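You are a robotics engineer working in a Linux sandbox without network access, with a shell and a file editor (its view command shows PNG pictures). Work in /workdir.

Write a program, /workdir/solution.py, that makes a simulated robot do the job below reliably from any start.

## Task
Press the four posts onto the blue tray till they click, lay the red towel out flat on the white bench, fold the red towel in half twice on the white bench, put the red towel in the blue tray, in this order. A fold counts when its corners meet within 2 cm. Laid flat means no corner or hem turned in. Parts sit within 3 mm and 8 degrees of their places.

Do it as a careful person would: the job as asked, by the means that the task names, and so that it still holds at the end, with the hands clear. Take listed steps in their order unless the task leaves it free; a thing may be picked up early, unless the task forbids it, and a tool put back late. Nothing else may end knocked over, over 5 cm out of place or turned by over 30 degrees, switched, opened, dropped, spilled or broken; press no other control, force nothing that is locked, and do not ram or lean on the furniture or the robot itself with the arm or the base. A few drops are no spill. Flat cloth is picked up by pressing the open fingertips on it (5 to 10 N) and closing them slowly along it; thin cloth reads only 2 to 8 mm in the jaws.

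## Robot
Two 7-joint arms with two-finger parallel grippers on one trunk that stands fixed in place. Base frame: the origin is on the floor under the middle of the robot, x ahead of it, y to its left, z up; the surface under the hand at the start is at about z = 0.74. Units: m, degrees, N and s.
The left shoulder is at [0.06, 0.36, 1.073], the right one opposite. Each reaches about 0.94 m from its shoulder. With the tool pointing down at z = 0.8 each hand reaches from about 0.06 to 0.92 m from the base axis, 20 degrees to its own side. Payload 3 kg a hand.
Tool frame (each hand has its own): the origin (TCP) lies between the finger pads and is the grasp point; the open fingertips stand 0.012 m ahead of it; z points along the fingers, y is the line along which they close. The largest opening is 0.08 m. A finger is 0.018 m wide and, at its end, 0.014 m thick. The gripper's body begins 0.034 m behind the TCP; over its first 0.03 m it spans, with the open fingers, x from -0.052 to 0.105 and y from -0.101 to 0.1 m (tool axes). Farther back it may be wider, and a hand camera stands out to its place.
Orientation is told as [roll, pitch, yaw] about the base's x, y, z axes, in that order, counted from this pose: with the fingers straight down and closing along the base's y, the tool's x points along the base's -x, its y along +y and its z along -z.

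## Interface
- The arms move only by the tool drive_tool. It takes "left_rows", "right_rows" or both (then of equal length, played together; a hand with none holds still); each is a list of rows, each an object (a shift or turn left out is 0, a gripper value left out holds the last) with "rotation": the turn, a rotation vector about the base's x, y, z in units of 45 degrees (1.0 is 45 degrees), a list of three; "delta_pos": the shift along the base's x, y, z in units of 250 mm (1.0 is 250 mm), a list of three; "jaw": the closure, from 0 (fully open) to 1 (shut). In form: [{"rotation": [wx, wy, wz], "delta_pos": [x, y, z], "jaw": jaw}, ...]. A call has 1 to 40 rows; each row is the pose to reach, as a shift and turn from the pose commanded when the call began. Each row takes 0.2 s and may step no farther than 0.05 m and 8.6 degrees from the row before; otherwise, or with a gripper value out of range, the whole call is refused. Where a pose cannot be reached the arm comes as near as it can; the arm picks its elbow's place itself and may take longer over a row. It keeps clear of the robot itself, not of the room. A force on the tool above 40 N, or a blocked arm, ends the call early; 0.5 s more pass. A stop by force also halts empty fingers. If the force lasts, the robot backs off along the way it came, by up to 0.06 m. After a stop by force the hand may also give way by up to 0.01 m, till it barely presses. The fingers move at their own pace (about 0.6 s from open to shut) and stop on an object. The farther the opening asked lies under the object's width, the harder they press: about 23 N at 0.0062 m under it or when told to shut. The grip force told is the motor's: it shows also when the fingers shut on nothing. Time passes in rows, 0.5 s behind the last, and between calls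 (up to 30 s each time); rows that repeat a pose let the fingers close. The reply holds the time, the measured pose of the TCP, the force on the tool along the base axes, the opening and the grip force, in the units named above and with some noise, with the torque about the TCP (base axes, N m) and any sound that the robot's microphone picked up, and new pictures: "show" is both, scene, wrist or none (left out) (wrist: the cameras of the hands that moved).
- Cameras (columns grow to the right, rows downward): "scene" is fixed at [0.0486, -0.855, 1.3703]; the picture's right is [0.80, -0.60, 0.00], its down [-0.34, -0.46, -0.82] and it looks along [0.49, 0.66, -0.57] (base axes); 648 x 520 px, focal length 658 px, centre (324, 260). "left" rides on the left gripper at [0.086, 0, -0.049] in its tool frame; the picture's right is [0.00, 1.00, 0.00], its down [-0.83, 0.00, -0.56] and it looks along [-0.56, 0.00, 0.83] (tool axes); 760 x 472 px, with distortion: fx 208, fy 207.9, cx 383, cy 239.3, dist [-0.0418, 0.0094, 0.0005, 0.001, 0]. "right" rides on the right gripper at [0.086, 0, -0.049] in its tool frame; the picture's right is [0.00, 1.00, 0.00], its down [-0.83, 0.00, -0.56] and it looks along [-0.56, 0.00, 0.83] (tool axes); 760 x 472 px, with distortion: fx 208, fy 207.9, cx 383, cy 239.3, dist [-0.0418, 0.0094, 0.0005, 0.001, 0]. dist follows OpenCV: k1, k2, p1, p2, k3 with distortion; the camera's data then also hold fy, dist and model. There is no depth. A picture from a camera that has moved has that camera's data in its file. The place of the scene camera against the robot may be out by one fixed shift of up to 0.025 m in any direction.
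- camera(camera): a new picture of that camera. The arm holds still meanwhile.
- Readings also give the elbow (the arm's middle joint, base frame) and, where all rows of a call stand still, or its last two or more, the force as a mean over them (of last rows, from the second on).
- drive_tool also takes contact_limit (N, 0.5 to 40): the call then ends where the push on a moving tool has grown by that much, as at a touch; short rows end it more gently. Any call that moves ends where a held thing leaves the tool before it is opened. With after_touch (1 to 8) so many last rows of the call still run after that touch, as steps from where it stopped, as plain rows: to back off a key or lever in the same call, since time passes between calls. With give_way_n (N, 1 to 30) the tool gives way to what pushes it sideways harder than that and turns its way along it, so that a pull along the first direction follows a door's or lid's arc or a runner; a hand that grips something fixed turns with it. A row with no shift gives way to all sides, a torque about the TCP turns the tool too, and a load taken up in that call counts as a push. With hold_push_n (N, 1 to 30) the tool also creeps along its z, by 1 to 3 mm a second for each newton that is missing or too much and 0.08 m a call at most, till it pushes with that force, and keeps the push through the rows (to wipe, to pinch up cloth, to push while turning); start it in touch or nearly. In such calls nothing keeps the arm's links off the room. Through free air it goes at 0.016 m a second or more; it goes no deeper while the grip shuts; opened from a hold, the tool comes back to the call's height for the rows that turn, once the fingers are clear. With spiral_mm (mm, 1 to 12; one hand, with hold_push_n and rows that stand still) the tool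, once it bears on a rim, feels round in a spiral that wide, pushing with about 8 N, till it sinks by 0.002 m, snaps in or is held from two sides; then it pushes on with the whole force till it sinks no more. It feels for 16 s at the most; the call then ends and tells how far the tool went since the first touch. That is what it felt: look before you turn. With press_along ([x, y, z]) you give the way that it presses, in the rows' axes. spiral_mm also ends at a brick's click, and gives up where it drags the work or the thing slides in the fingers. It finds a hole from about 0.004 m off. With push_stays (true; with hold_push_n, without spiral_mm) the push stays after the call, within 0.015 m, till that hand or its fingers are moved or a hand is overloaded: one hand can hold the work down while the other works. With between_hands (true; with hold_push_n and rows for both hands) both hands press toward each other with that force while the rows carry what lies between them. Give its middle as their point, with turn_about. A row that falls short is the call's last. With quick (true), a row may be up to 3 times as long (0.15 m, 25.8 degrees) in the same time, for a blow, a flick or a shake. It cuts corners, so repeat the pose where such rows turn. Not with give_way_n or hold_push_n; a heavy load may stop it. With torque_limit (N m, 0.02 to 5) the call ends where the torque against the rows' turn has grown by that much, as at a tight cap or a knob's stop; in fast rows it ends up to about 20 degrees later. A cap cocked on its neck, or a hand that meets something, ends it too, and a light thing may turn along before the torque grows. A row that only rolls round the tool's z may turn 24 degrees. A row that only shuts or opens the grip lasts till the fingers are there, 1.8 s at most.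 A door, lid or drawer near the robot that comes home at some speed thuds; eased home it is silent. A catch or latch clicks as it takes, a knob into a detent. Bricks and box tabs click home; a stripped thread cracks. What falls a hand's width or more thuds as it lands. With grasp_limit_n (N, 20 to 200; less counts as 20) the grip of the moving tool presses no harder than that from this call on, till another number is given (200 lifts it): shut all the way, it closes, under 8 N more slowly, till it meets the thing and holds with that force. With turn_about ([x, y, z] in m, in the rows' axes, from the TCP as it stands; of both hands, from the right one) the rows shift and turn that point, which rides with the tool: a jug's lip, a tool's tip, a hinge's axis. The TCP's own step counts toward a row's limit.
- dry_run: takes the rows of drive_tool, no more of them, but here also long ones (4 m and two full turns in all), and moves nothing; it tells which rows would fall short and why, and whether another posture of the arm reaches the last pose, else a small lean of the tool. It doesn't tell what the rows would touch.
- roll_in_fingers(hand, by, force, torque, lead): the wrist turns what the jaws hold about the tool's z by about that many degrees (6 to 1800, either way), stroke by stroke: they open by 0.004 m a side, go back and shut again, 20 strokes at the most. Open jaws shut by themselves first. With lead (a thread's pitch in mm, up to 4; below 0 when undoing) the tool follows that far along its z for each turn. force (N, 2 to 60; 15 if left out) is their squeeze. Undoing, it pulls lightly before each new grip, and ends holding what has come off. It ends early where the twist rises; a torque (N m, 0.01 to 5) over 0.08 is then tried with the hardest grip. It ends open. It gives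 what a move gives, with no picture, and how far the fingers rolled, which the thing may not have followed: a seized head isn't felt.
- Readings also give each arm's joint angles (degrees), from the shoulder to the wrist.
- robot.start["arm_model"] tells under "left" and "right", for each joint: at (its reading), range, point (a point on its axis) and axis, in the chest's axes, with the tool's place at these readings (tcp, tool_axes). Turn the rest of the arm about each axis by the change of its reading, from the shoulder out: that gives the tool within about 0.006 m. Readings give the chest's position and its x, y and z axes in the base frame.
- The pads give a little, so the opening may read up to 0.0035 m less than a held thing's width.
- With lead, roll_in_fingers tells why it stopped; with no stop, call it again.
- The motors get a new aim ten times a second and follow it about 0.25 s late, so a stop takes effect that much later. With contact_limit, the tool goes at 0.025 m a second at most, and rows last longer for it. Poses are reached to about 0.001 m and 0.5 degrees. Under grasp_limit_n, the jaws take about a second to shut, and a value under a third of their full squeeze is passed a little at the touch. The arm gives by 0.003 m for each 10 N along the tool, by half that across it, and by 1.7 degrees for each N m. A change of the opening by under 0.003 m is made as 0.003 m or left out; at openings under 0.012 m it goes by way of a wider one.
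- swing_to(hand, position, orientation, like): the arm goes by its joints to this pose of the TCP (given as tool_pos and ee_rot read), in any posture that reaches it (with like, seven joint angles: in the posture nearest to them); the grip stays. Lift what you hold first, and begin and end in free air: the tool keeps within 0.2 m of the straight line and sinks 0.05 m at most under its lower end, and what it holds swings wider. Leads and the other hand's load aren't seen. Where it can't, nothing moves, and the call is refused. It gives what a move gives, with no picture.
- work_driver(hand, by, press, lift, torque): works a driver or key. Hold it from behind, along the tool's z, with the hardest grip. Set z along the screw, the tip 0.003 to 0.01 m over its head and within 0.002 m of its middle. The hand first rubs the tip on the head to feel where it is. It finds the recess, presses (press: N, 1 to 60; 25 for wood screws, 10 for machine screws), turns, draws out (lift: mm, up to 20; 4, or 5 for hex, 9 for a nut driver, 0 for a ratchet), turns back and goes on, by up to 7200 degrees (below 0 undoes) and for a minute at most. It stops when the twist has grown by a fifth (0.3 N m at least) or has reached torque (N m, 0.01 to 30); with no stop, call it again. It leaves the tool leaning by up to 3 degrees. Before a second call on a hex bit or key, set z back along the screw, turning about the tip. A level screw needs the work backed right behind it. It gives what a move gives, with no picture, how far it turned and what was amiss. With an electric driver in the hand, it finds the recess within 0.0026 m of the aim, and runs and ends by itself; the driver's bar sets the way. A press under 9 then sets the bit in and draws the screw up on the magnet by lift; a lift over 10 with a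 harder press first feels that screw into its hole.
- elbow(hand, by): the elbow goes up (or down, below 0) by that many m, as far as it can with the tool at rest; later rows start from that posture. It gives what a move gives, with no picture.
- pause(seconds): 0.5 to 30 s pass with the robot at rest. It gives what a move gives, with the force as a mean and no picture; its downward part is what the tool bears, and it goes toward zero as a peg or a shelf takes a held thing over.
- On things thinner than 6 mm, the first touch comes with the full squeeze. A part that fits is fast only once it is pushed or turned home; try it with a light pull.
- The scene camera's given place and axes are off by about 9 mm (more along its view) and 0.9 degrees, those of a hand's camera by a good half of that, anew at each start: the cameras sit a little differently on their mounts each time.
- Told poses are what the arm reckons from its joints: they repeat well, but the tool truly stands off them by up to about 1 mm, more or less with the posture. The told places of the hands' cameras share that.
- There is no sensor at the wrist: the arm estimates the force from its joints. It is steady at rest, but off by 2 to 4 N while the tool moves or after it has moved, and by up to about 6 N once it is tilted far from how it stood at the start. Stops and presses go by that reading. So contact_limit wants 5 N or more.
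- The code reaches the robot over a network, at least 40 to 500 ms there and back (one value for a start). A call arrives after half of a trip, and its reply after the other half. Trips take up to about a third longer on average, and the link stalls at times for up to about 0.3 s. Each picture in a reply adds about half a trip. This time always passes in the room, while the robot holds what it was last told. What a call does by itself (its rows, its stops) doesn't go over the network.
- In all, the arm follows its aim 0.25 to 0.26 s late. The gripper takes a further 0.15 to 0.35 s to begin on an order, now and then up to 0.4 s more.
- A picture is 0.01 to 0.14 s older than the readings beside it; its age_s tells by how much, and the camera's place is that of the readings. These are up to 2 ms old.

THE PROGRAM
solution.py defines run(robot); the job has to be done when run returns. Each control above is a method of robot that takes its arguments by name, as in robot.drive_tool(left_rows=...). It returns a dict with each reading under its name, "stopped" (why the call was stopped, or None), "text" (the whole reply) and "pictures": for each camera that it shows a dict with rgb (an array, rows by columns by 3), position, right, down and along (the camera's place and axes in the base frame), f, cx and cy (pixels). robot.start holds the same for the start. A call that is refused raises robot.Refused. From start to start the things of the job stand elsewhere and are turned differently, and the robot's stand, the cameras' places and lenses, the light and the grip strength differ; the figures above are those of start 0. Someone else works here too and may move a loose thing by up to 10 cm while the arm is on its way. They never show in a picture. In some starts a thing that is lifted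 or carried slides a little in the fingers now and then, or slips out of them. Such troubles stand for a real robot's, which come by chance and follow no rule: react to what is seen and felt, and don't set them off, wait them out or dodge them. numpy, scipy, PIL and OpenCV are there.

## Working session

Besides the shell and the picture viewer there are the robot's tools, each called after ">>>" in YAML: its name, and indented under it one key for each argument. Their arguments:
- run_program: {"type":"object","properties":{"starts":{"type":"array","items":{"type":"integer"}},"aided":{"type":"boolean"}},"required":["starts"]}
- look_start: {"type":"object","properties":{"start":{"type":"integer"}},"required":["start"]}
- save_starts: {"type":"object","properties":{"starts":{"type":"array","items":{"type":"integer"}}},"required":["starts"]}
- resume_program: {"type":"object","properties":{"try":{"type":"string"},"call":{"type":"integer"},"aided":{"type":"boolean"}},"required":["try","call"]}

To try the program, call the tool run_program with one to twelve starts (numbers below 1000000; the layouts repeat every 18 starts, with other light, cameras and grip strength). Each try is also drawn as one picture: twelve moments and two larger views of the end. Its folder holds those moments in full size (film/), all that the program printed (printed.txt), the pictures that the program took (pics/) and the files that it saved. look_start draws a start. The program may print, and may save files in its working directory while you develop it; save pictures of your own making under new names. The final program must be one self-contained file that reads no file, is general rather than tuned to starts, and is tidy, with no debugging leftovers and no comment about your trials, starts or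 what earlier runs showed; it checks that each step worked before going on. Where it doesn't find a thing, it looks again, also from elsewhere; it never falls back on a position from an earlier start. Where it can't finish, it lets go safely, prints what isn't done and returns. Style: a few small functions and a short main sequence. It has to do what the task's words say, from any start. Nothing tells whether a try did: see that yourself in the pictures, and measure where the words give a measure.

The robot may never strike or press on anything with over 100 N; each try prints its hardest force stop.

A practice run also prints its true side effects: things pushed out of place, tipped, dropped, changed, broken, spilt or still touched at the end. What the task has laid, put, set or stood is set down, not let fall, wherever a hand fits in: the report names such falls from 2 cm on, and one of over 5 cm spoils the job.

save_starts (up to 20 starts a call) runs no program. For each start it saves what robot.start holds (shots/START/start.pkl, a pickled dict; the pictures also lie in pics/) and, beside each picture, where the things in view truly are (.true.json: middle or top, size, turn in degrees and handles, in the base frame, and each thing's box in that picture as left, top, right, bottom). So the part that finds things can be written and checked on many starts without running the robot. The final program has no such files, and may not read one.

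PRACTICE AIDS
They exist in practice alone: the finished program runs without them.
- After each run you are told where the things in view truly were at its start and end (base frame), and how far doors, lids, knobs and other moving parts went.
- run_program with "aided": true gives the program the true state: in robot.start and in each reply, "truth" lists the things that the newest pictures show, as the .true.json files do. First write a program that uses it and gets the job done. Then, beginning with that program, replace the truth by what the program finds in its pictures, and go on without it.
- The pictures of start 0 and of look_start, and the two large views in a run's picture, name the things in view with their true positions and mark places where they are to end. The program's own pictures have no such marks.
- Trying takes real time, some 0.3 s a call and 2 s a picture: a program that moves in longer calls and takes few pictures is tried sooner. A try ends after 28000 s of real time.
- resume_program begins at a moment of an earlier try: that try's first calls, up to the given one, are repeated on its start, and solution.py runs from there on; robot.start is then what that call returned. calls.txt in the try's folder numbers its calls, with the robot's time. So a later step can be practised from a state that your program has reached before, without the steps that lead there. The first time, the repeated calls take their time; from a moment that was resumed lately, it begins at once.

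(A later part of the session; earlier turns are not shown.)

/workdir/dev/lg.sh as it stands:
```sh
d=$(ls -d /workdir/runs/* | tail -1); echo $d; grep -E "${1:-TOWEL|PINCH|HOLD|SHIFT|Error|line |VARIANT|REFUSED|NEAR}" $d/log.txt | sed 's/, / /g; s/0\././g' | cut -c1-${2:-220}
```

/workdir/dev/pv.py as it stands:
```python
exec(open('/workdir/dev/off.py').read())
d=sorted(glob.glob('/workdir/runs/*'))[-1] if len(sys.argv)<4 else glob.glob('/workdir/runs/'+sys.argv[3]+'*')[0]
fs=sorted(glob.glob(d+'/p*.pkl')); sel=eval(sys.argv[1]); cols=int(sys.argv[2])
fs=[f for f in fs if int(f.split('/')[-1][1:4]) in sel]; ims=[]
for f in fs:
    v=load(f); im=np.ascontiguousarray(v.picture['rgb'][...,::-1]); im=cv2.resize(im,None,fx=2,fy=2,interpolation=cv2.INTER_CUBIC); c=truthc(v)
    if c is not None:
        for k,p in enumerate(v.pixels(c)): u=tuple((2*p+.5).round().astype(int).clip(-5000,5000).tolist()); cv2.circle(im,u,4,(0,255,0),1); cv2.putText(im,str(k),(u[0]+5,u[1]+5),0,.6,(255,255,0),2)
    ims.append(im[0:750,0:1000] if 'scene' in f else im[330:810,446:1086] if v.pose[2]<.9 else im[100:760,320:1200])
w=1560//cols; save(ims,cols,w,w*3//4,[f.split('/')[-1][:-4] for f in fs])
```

>>> resume_program:
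  try: "051_start1"
  call: 222
  aided: true

```text
start 1: the program ran to its end; ended at 499 s after 40 calls; force stops 0; side effects: none; picture: runs/053_start1/film.png
truly, at the start (base frame, m): blue tray middle [0.63, -0.227, 0.755], turned 88.0 degrees; yellow post middle [0.491, 0.0, 0.75], turned -133.0 degrees; yellow post middle [0.749, 0.073, 0.75], turned 139.0 degrees; yellow post middle [0.622, 0.064, 0.75], turned -41.0 degrees; yellow post middle [0.4, -0.058, 0.75], turned 81.0 degrees; red towel middle [0.621, 0.287, 0.761], its own corners [[0.538, 0.173, 0.741], [0.605, 0.211, 0.742], [0.756, 0.262, 0.741], [0.588, 0.446, 0.741]], 24% lying open; white bench top [0.693, 0.17, 0.74], turned 90.0 degrees; towel tray top [0.63, -0.227, 0.745], turned 88.0 degrees; leaflet middle [0.914, -0.182, 0.873], turned -89.0 degrees
truly, at the end (base frame, m): blue tray middle [0.631, -0.226, 0.755], turned 88.0 degrees; yellow post middle [0.782, -0.344, 0.784], turned -139.0 degrees; yellow post middle [0.474, -0.336, 0.784], turned 48.0 degrees; yellow post middle [0.48, -0.108, 0.784], turned 119.0 degrees; yellow post middle [0.788, -0.116, 0.784], turned 138.0 degrees; red towel middle [0.63, -0.227, 0.749], its own corners [[0.521, -0.135, 0.763], [0.519, -0.12, 0.747], [0.523, -0.12, 0.754], [0.525, -0.131, 0.758]], 26% lying open; white bench top [0.693, 0.17, 0.74], turned 90.0 degrees; towel tray top [0.631, -0.226, 0.745], turned 88.0 degrees; leaflet middle [0.914, -0.182, 0.873], turned -89.0 degrees
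```

```bash
cd /workdir; bash dev/lg.sh 'TOWEL .|PINCH|STAGED|HOLD|Error|line' 200 | grep -v 'TOWEL  '; python3 dev/pv.py 'range(3,30)' 4
```

```text
/workdir/runs/053_start1
   4 TOWEL seen [[.509 .111 .76] [.501 .123 .741] [.506 .127 .747] [.516 .117 .753]] .26 .762 {'01': 14 '02': 16 '03': 9 '12': 6 '13': 16 '23': 14}
  19 TOWEL pressed [[.509 .111 .76] [.501 .123 .741] [.506 .127 .747] [.516 .117 .753]] .26 .762 {'01': 14 '02': 16 '03': 9 '12': 6 '13': 16 '23': 14}
  37 TOWEL slid [[.588 .212 .76] [.591 .225 .741] [.597 .223 .747] [.597 .21 .752]] .26 .761 {'01': 13 '02': 14 '03': 9 '12': 6 '13': 16 '23': 13}
  55 TOWEL seen [[.588 .211 .76] [.591 .225 .741] [.597 .223 .747] [.596 .21 .753]] .26 .761 {'01': 14 '02': 15 '03': 8 '12': 6 '13': 16 '23': 13}
  55 STAGED [-.0038 -.0064] 19.4148 .2645 .1808
  55 HOLD ['right'] [.6813 -.0597 .0 -72.5852] [.6254 -.3599 .02 -92.0] [.0]
 120 PINCH ['right'] [.0036]
 124 TOWEL taken [[.592 .202 .76] [.596 .215 .741] [.602 .213 .747] [.6 .2 .753]] .24 .778 {'01': 14 '02': 15 '03': 8 '12': 6 '13': 16 '23': 13}
 161 TOWEL staged [[.613 .082 .76] [.621 .094 .741] [.626 .09 .748] [.62 .078 .753]] .24 .793 {'01': 14 '02': 15 '03': 8 '12': 6 '13': 16 '23': 13}
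 189 TOWEL rim [[.621 -.032 .755] [.628 -.023 .741] [.633 -.025 .748] [.628 -.036 .751]] .23 .8 {'01': 11 '02': 14 '03': 8 '12': 5 '13': 13 '23': 12}
 211 TOWEL down [[.627 -.093 .78] [.637 -.075 .754] [.64 -.079 .769] [.633 -.089 .772]] .24 .791 {'01': 21 '02': 19 '03': 7 '12': 5 '13': 15 '23': 12}
 235 TOWEL in [[.628 -.093 .781] [.637 -.075 .754] [.641 -.079 .769] [.633 -.089 .772]] .25 .781 {'01': 20 '02': 19 '03': 6 '12': 6 '13': 15 '23': 13}
 253 TOWEL pressed [[.628 -.093 .781] [.637 -.075 .754] [.641 -.079 .769] [.633 -.089 .772]] .25 .781 {'01': 20 '02': 19 '03': 6 '12': 6 '13': 15 '23': 13}
 271 TOWEL slid [[.522 -.135 .763] [.519 -.12 .747] [.524 -.12 .755] [.525 -.132 .758]] .25 .765 {'01': 15 '02': 15 '03': 4 '12': 5 '13': 13 '23': 12}
 286 TOWEL end [[.521 -.135 .763] [.519 -.12 .747] [.523 -.12 .754] [.525 -.131 .758]] .26 .764 {'01': 15 '02': 15 '03': 6 '12': 4 '13': 13 '23': 11}
```

View /workdir/v/a.png

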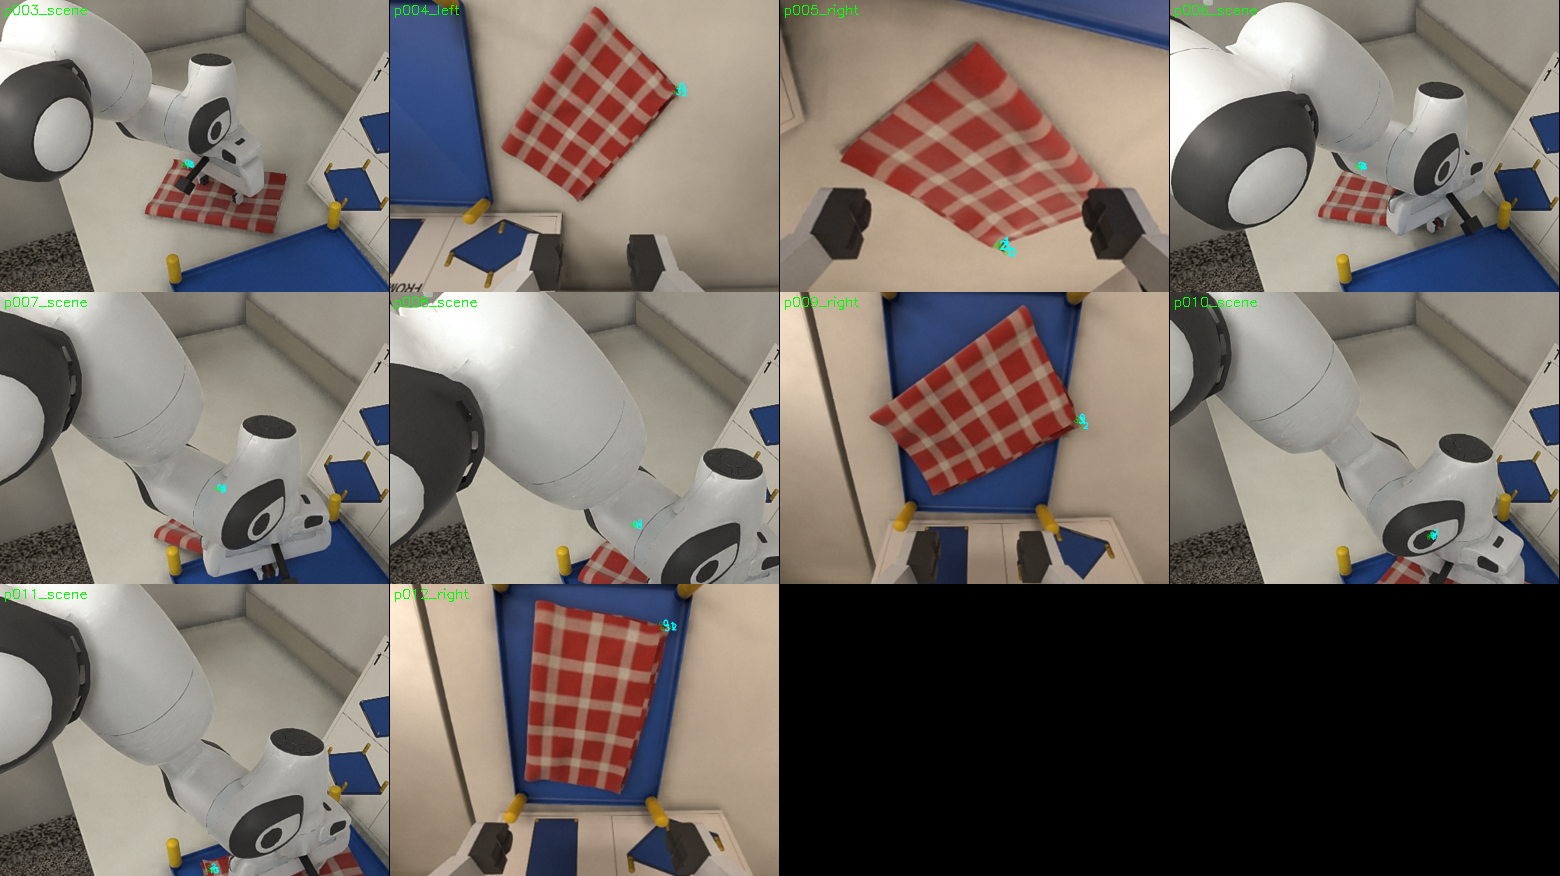

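```bash
cd /workdir; ls . src dev; cat build.sh; cat src/10_core.py
```

```text
.:
build.sh
dev
pics
runs
shots
solution.py
src
start0
v

dev:
all.sh
base0.py
feas.py
fitik.py
geo.py
grid.py
kin.py
lg.sh
line50.py
line60.py
m1.py
m_posts.py
mont.py
off.py
old50.py
old60.py
pads.py
pv.py
pw.py
queue
seq.py
show.py
t1.py
t2.py
t3.py
t4.py
t5.py
tA.py
tB.py
tC.py
tD.py
tE.py
tcal.py
tdiag.py
tleaf.py
tout.py
tplan.py
tshape.py
tshow.py
tvis.py
vis.py
wrist.py
x1.py
x2.py
x3.py
x4.py
x5.py
x6.py
x7.py
x8.py
x_base.py
x_fold.py
y50.py
y60.py
z50.py
z60.py

src:
10_core.py
20_vision.py
30_posts.py
40_outline.py
50_cloth.py
60_towel.py
#!/bin/bash
# usage: build.sh [main file] ; final: build.sh final
cd /workdir
if [ "$1" == final ]; then
  cat src/[1-8]*.py src/90_main.py | grep -v '# DEV$' > solution.py
else
  cat src/[1-8]*.py ${1:-src/90_main.py} > solution.py
fi
python3 -c "import ast;ast.parse(open('solution.py').read())" && wc -l solution.py
"""Fit four posts to a tray, spread a towel, fold it twice and lay it in the tray.

A pose is (x, y, z, yaw, tilt): the TCP's place, the turn about the vertical and the lean about
the line along which the fingers close. Units are m, degrees, N and s.
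"""
import itertools
from collections import namedtuple

import cv2
import numpy as np
from scipy.ndimage import minimum_filter1d
from scipy.optimize import least_squares
from scipy.spatial import cKDTree
from scipy.spatial.transform import Rotation
import pickle, time, traceback  # DEV

BENCH = 0.74
BENCH_DEPTH, BENCH_LEFT = 0.67, 1.01  # its depth, and how far it runs on to the left of the tray
TRAY_HALF = np.array([0.125, 0.165])
TRAY_FLOOR, TRAY_RIM, PIN_TOP = BENCH + 0.005, BENCH + 0.016, BENCH + 0.03
PINS = np.array([(1, 1), (1, -1), (-1, -1), (-1, 1)]) * [0.1147, 0.1547]
POST_LENGTH, POST_RADIUS = 0.055, 0.0102
LEAFLET_HALF, LEAFLET_HEIGHT, LEAFLET_SLOPE = 0.21, 0.27, 57
TOWEL = np.array([0.35, 0.5])
T0 = time.time()  # DEV
def log(*a): print('%4.0f' % (time.time() - T0), *[np.round(x, 4).tolist() if isinstance(x, (np.ndarray, float, np.floating)) else x for x in a], file=open('log.txt', 'a'))  # DEV
def keep(name, thing, n=[0]): n[0] += 1; pickle.dump(thing, open(f'p{n[0]:03d}_{name}.pkl', 'wb')); log('kept', n[0], name)  # DEV


class Unfinished(Exception):
    """A step of the job could not be done."""


# ---------------------------------------------------------------- geometry

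def heading(yaw):
    return np.array([np.cos(np.radians(yaw)), np.sin(np.radians(yaw))])


def bearing(vector):
    return np.degrees(np.arctan2(vector[1], vector[0]))


def unit(vector):
    return vector / max(np.linalg.norm(vector), 1e-9)


def wrap(angle):
    return (angle + 180) % 360 - 180


def spin(yaw):
    """The 2 x 2 matrix of a turn in the bench's plane."""
    return np.column_stack([heading(yaw), heading(yaw + 90)])


def tool_axes(pose, roll=0):
    pose = np.asarray(pose, float)
    angles = np.stack([np.zeros(pose.shape[:-1]) + roll, pose[..., 4], pose[..., 3]], -1)
    return Rotation.from_euler('xyz', angles, degrees=True).as_matrix() * [-1, 1, -1]


def raised(pose, height):
    return np.asarray(pose, float) + [0, 0, height, 0, 0]


def densify(ways, step, turn):
    """Cut ways (count, waypoints, 5) into equally many short steps; the first pose is left out."""
    poses = []
    for a, b in zip(ways.swapaxes(0, 1), ways.swapaxes(0, 1)[1:]):
        need = max(np.linalg.norm((b - a)[:, :3], axis=1).max() / step,
                   np.linalg.norm((b - a)[:, 3:], axis=1).max() / turn, 1)
        count = int(np.ceil(need))
        poses += [a + (b - a) * k / count for k in range(1, count + 1)]
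    return np.stack(poses, 1)


# ---------------------------------------------------------------- the arms

# Spheres (x, y, z, radius in the tool's frame) that cover the hand, its camera and the wrist.
HAND = np.array([(0, y, z, r) for y in (-.078, -.04, 0, .04, .078) for z, r in ((-.056, .023), (-.082, .031))]
                + [(-.04, 0, -.067, .017), (-.04, 0, -.088, .017), (.095, 0, -.069, .019), (.06, 0, -.085, .012),
                   (0, .05, -.13, .045), (0, -.05, -.13, .045), (0, 0, -.15, .055), (0, 0, -.2, .06), (0, 0, -.25, .06)])
CAMERA = np.array([0.086, 0, -0.049])
MAX_OPENING = 0.08
# Postures from which the search for joint angles sets out.
POSTURES = np.array([(-swivel, 25, swivel, 110, twist, 50, roll) for swivel, twist in ((0, 0), (30, -60), (-30, 60), (0, 80), (0, -80))
                     for roll in (-150, -45, 60)], float)


def gap_between(ours, theirs, radii):
    """The least gap between the spheres of two arms. The links count slimmer here, for the robot guards them itself."""
    radii = np.minimum(radii, .07)
    return (np.linalg.norm(ours[:, :, None] - theirs[:, None], axis=3) - radii[:, None] - radii).min((1, 2)) - .012


class Arm:
    """One arm: its latest readings, its kinematics and the correction of its camera's mount."""

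    def __init__(self, cell, name):
        model, chest = cell.robot.start['arm_model'][name], np.array(cell.robot.start['chest position'])
        self.cell, self.name, self.side = cell, name, 1 if name == 'left' else -1
        self.zero = np.array(model['at'])
        self.low, self.high = np.array(model['range']).T + [[7], [-7]]
        self.low[3], self.high[3], self.low[5] = 38, self.high[3] + 3, -8
        self.points, self.axes = np.array(model['point']) + chest, np.array(model['axis'])
        self.tcp, self.frame = np.array(model['tcp']) + chest, np.array(model['tool_axes']).T
        self.shoulder = self.points[0, :2]
        self.mount = np.zeros(6)
        self.yaw, self.aim = 0.0, None

    def read(self, what):
        return np.array(self.cell.readings[f'{self.name}_{what}'], float)

    @property
    def pose(self):
        _, tilt, yaw = self.read('ee_rot')
        return np.array([*self.read('tool_pos'), self.yaw + wrap(yaw - self.yaw), tilt])

    @property
    def origin(self):
        """The place and the tool axes that rows count from: those last commanded if known, else those measured."""
        if self.aim is not None and np.linalg.norm((self.aim - self.pose)[:3]) < .005:
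            return self.aim[:3], tool_axes(self.aim)
        return self.pose[:3], tool_axes(self.pose, self.read('ee_rot')[0])

    @property
    def other(self):
        return self.cell.right if self is self.cell.left else self.cell.left

    def forward(self, joints):
        """TCPs, tool axes, joint points and joint axes for many sets of joint angles."""
        turn, shift = np.tile(np.eye(3), (len(joints), 1, 1)), np.zeros((len(joints), 3))
        points, axes = [], []
        for point, axis, change in zip(self.points, self.axes, (joints - self.zero).T):
            points.append(turn @ point + shift)
            axes.append(turn @ axis)
            turn = turn @ Rotation.from_rotvec(np.outer(change, axis), degrees=True).as_matrix()
            shift = points[-1] - turn @ point
        return turn @ self.tcp + shift, turn @ self.frame, np.stack(points, 1), np.stack(axes, 1)

    def inverse(self, poses, joints, rounds=4):
        """Joint angles that reach the poses by the least change from those given; and which poses are reached."""
        wanted = tool_axes(poses)
        for left in range(rounds, -1, -1):
            tcp, frame, points, axes = self.forward(joints)
            twist = Rotation.from_matrix(wanted @ frame.swapaxes(1, 2)).as_rotvec()
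            error = np.hstack([poses[:, :3] - tcp, .25 * twist])
            if not left:
                return joints, np.linalg.norm(error, axis=1) < .002
            jacobian = np.concatenate([np.cross(axes, tcp[:, None] - points), .25 * axes], 2)
            change = jacobian @ np.linalg.solve(jacobian.swapaxes(1, 2) @ jacobian + 2e-4 * np.eye(6), error[..., None])
            change = np.degrees(change[..., 0])
            joints = np.clip(joints + change / np.maximum(1, np.abs(change).max(1)[:, None] / 25), self.low, self.high)

    def spheres(self, joints, opening):
        """Centres and radii of spheres round the fingers, the hand and the forearm."""
        fingers = [(0, side * (opening / 2 + out), z, r) for side in (-1, 1)
                   for out, z, r in ((.007, .001, .009), (.012, -.02, .012))]
        hand = np.vstack([fingers, HAND])
        tcp, frame, points, axes = self.forward(joints)
        wrist, elbow, across = points[:, 5], points[:, 3], .07 * axes[:, 5]
        links = [wrist, wrist + across, wrist - across, .7 * wrist + .3 * elbow, .35 * wrist + .65 * elbow, elbow]
        centres = np.hstack([tcp[:, None] + hand[:, :3] @ frame.swapaxes(1, 2), np.stack(links, 1)])
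        return centres, np.r_[hand[:, 3], .085, .075, .075, .1, .09, .11]

    def discomfort(self, joints, opening, margin=.001, alone=False):
        """How near postures come to things and to the joints' limits: infinite where the arm would touch."""
        centres, radii = self.spheres(joints, opening)
        gaps = self.cell.clearance(centres) - radii
        if not alone:
            others = self.other.spheres(self.other.read('joint angles')[None], MAX_OPENING)[0]
            gaps = np.where(gap_between(centres, others, radii)[:, None] > 0, gaps, 0)
        slack = np.minimum(joints - self.low, self.high - joints).min(1)
        strain = np.maximum(0, 1 - slack / 25) + np.maximum(0, np.abs(joints[:, 2]) / 40 - .5)
        strain += np.maximum(0, 1 - gaps[:, 4:14].min(1) / .03) + 2 * np.maximum(0, 1 - gaps[:, 18:].min(1) / .05)
        return np.where(gaps.min(1) > margin, strain, np.inf)

    def rate(self, ways, joints, opening=MAX_OPENING, alone=False):
        """The worst discomfort along each way, begun in its own posture; infinite where the arm can't follow."""
        costs, joints = np.zeros(len(ways)), joints.copy()
        for poses in densify(ways, .04, 12).swapaxes(0, 1):
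            alive = np.isfinite(costs)
            if alive.any():
                joints[alive], reached = self.inverse(poses[alive], joints[alive])
                here = np.where(reached, self.discomfort(joints[alive], opening, alone=alone), np.inf)
                costs[alive] = np.maximum(costs[alive], here)
        return costs

    def rate_swings(self, postures):
        """The cost of going by the joints from the present posture to each of others."""
        start, costs = self.read('joint angles'), np.zeros(len(postures))
        ends = self.forward(np.vstack([start, postures]))[0]
        for part in np.arange(.1, .95, .1):
            joints = start + part * (postures - start)
            tcp = self.forward(joints)[0]
            astray = np.linalg.norm(tcp - (1 - part) * ends[0] - part * ends[1:], axis=1) > .18
            astray |= tcp[:, 2] < np.minimum(ends[0, 2], ends[1:, 2]) - .04
            costs[astray | np.isinf(self.discomfort(joints, MAX_OPENING, margin=.02, alone=True))] = np.inf
        return costs + np.abs(postures - start).max(1) / 200

    def plan(self, ways, extra=0, swing=True, worst=4, count=4, **options):
        """Postures in which to begin some of the ways, as (cost, posture, way), the best first."""
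        ways = np.array([[way[0], *way] for way in ways], float)
        extra = np.repeat(np.zeros(len(ways)) + extra, len(POSTURES))
        ways, seeds = np.repeat(ways, len(POSTURES), 0), np.tile(POSTURES, (len(ways), 1))
        seeds[:, 0] -= self.side * bearing((ways[:, 0, :2] - self.shoulder).T)
        postures, reached = self.inverse(ways[:, 0], seeds, rounds=20)
        costs = np.where(reached, extra, np.inf)
        if reached.any():
            costs[reached] += self.rate(ways[reached], postures[reached], **options)
        good = costs - extra < worst
        costs[~good] = np.inf
        if good.any() and swing:
            costs[good] += self.rate_swings(postures[good])
        log('plan', self.name, len(ways), reached.sum(), good.sum(), np.isfinite(costs).sum(), costs.min(), 'q', postures[costs.argmin()].round())  # DEV
        return [(costs[k], postures[k], ways[k, 1:]) for k in np.argsort(costs)[:count] if np.isfinite(costs[k])]

    def swing(self, ways, **options):
        """Swing to the first pose of the handiest of several ways, and return that way; or None."""
        way = self.take_up(self.plan(ways, **options))
        if way is None and self.pose[2] < 1.04 and self.plan(ways, swing=False, **options):
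            self.park()
            way = self.take_up(self.plan(ways, **options))
        return way

    def take_up(self, plans):
        for _, posture, way in plans:
            try:
                reply = self.cell.call('swing_to', hand=self.name, position=way[0, :3].tolist(), like=posture.tolist(),
                                       orientation=[0.0, float(way[0, 4]), float(wrap(way[0, 3]))])
            except self.cell.robot.Refused as e:  # DEV
                log('REFUSED', e); continue  # DEV
            except self.cell.robot.Refused:
                continue
            self.yaw, self.aim = way[0, 3], None if reply['stopped'] else way[0]
            return None if reply['stopped'] else way
        return None

    def park(self):
        """Take the hand up and to its own side of the work."""
        home = np.array([.42, self.cell.tray[1] + (.72 if self.side > 0 else -.05), 1.05, 0, 15])
        if np.linalg.norm((self.pose - home)[:3]) < .01 or self.take_up(self.plan([[home]])) is not None:
            return
        self.move([[*self.pose[:2], max(1, self.pose[2]), self.pose[3], 15]])
        if self.take_up(self.plan([[home]]) + self.plan([[home]], swing=False)) is None:
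            raise Unfinished(f'the {self.name} hand could not be moved aside')

    def move(self, way, **options):
        return self.cell.drive({self: way}, **options)

    def set_jaws(self, openings, **options):
        rows = [{'jaw': float(1 - opening / MAX_OPENING)} for opening in openings]
        return self.cell.call('drive_tool', **{f'{self.name}_rows': rows}, **options)

    def look(self):
        picture = self.cell.call('camera', camera=self.name)['pictures'][self.name]
        keep(self.name, (picture, self.cell.readings.get('truth'), self.mount, self.pose))  # DEV
        return View(picture, self.mount)

    def look_at(self, spot, distance, yaws=(0,), tilts=(15, 0, -15, -30)):
        """A picture of a spot on the bench, from as steep above as the arm can manage; or None."""
        ways, extra = [], []
        for yaw, tilt in itertools.product(yaws, tilts):
            axes = tool_axes([0, 0, 0, yaw, tilt])
            eye = np.array([*spot, BENCH]) - distance * axes @ [-.36, 0, .93]
            ways.append([(*(eye - axes @ CAMERA), yaw, tilt)])
            extra.append((tilts[0] - tilt) / 15)
        return None if self.swing(ways, extra=extra) is None else self.look()


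class Cell:
    """The robot and what is known of the things round it."""

    def __init__(self, robot):
        self.robot, self.readings = robot, dict(robot.start)
        self.left, self.right = Arm(self, 'left'), Arm(self, 'right')
        self.tray = self.leaflet = self.heap = self.front = self.end = None
        self.loose, self.fitted = [], []

    def call(self, control, **arguments):
        reply = getattr(self.robot, control)(**arguments)
        self.readings.update(reply)
        if reply.get('stopped') or 'hold_push_n' in arguments:
            self.left.aim = self.right.aim = None
        if control != 'camera':  # DEV
            for arm in (self.left, self.right):  # DEV
                if f'{arm.name}_rows' in arguments or arguments.get('hand') == arm.name: log('  t', reply['time_s'], arm.name, arm.pose, 'F', arm.read('ft_force'), 'w', arm.read('grip_width'), arm.read('grip_force'), 'q', arm.read('joint angles').round())  # DEV
            extra = [l for l in reply['text'].split('\n') if not l.startswith(('left', 'right', 'chest', 'time_s'))]  # DEV
            if extra: log('     ', extra)  # DEV
        return reply

    def drive(self, ways, speed=.22, opening=None, ease=0, **options):
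        """Move one arm or both through their waypoints, eased over so many rows; stops early where a call is stopped."""
        arms = list(ways)
        paths = densify(np.array([[arm.pose, *ways[arm]] for arm in arms], float), speed * .2, 8)
        while True:
            turned = np.abs(paths[:, :40 - ease, 3] - [[arm.pose[3]] for arm in arms]).max(0)
            count = max(1, np.cumprod(turned < 160).sum())
            rows = {}
            for arm, path in zip(arms, paths[:, :count]):
                place, axes = arm.origin
                padded = np.vstack([*[arm.pose] * ease, path, *[path[-1]] * ease])
                path = np.mean([padded[lag:lag + count + ease] for lag in range(ease + 1)], 0)
                turns = Rotation.from_matrix(tool_axes(path) @ axes.T).as_rotvec(degrees=True) / 45
                shifts = (path[:, :3] - place) / .25
                jaw = {} if opening is None else {'jaw': float(1 - opening / MAX_OPENING)}
                rows[f'{arm.name}_rows'] = [{'delta_pos': s.tolist(), 'rotation': t.tolist(), **jaw}
                                            for s, t in zip(shifts, turns)]
                arm.yaw, arm.aim = (arm.pose[3] + path[-1, 3]) / 2, None if arm.aim is None else path[-1]
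            reply = self.call('drive_tool', **rows, **options)
            for arm in arms:
                arm.yaw = arm.pose[3]
            paths = paths[:, count:]
            if reply['stopped'] or not paths.shape[1]:
                return reply
            if any(np.linalg.norm(path[0, :3] - arm.pose[:3]) > .049 for arm, path in zip(arms, paths)):
                return {**reply, 'stopped': 'the arm fell short'}

    def pins(self):
        return self.tray[:2] + PINS @ spin(self.tray[2]).T

    def beside_tray(self, spots):
        """How far spots lie outside the tray's outline (below 0 inside)."""
        return (np.abs((spots - self.tray[:2]) @ spin(self.tray[2])) - TRAY_HALF).max(-1)

    def before_leaflet(self, spots, z):
        if self.leaflet is None:
            return np.ones(spots.shape[:-1])
        behind, aside = np.moveaxis((spots - self.leaflet[:2]) @ spin(self.leaflet[2]), -1, 0)
        up, out = heading(LEAFLET_SLOPE)
        beyond = np.maximum(np.abs(aside) - LEAFLET_HALF, z - BENCH - LEAFLET_HEIGHT)
        return np.maximum(up * (z - BENCH) - out * behind, beyond) - .004

    def from_heap(self, spots):
        return self.heap.query(spots)[0] if self.heap else np.ones(spots.shape[:-1])

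    def clearance(self, points):
        """Distance of points from the bench, the walls and the rigid things on the bench."""
        spots, z = points[..., :2], points[..., 2]
        gaps = [z - BENCH, self.before_leaflet(spots, z), np.hypot(self.from_heap(spots), np.maximum(z - BENCH - .02, 0))]
        for arm in (self.left, self.right):
            gaps.append(np.hypot(np.linalg.norm(spots - arm.shoulder, axis=-1), np.maximum(z - 1.1, 0)) - .115)
        if self.front is not None:
            gaps += [self.front + BENCH_DEPTH - spots[..., 0], self.end - spots[..., 1]]
        if self.tray is not None:
            outside = self.beside_tray(spots)
            gaps += [np.hypot(np.maximum(np.abs(outside + .002) - .002, 0), np.maximum(z - TRAY_RIM, 0)),
                     np.maximum(outside, z - TRAY_FLOOR)]
            for index, pin in enumerate(self.pins()):
                top, radius = (TRAY_RIM + .047, .011) if index in self.fitted else (PIN_TOP - .008, .009)
                gaps.append(np.hypot(np.linalg.norm(spots - pin, axis=-1), np.maximum(z - top, 0)) - radius)
        for post in self.loose:
            along, across = np.moveaxis((spots - post[:2]) @ spin(post[2]), -1, 0)
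            gaps.append(np.sqrt(np.maximum(np.abs(along) - .02, 0) ** 2 + across ** 2 + (z - BENCH - .01) ** 2) - .011)
        return np.minimum.reduce(gaps)
```

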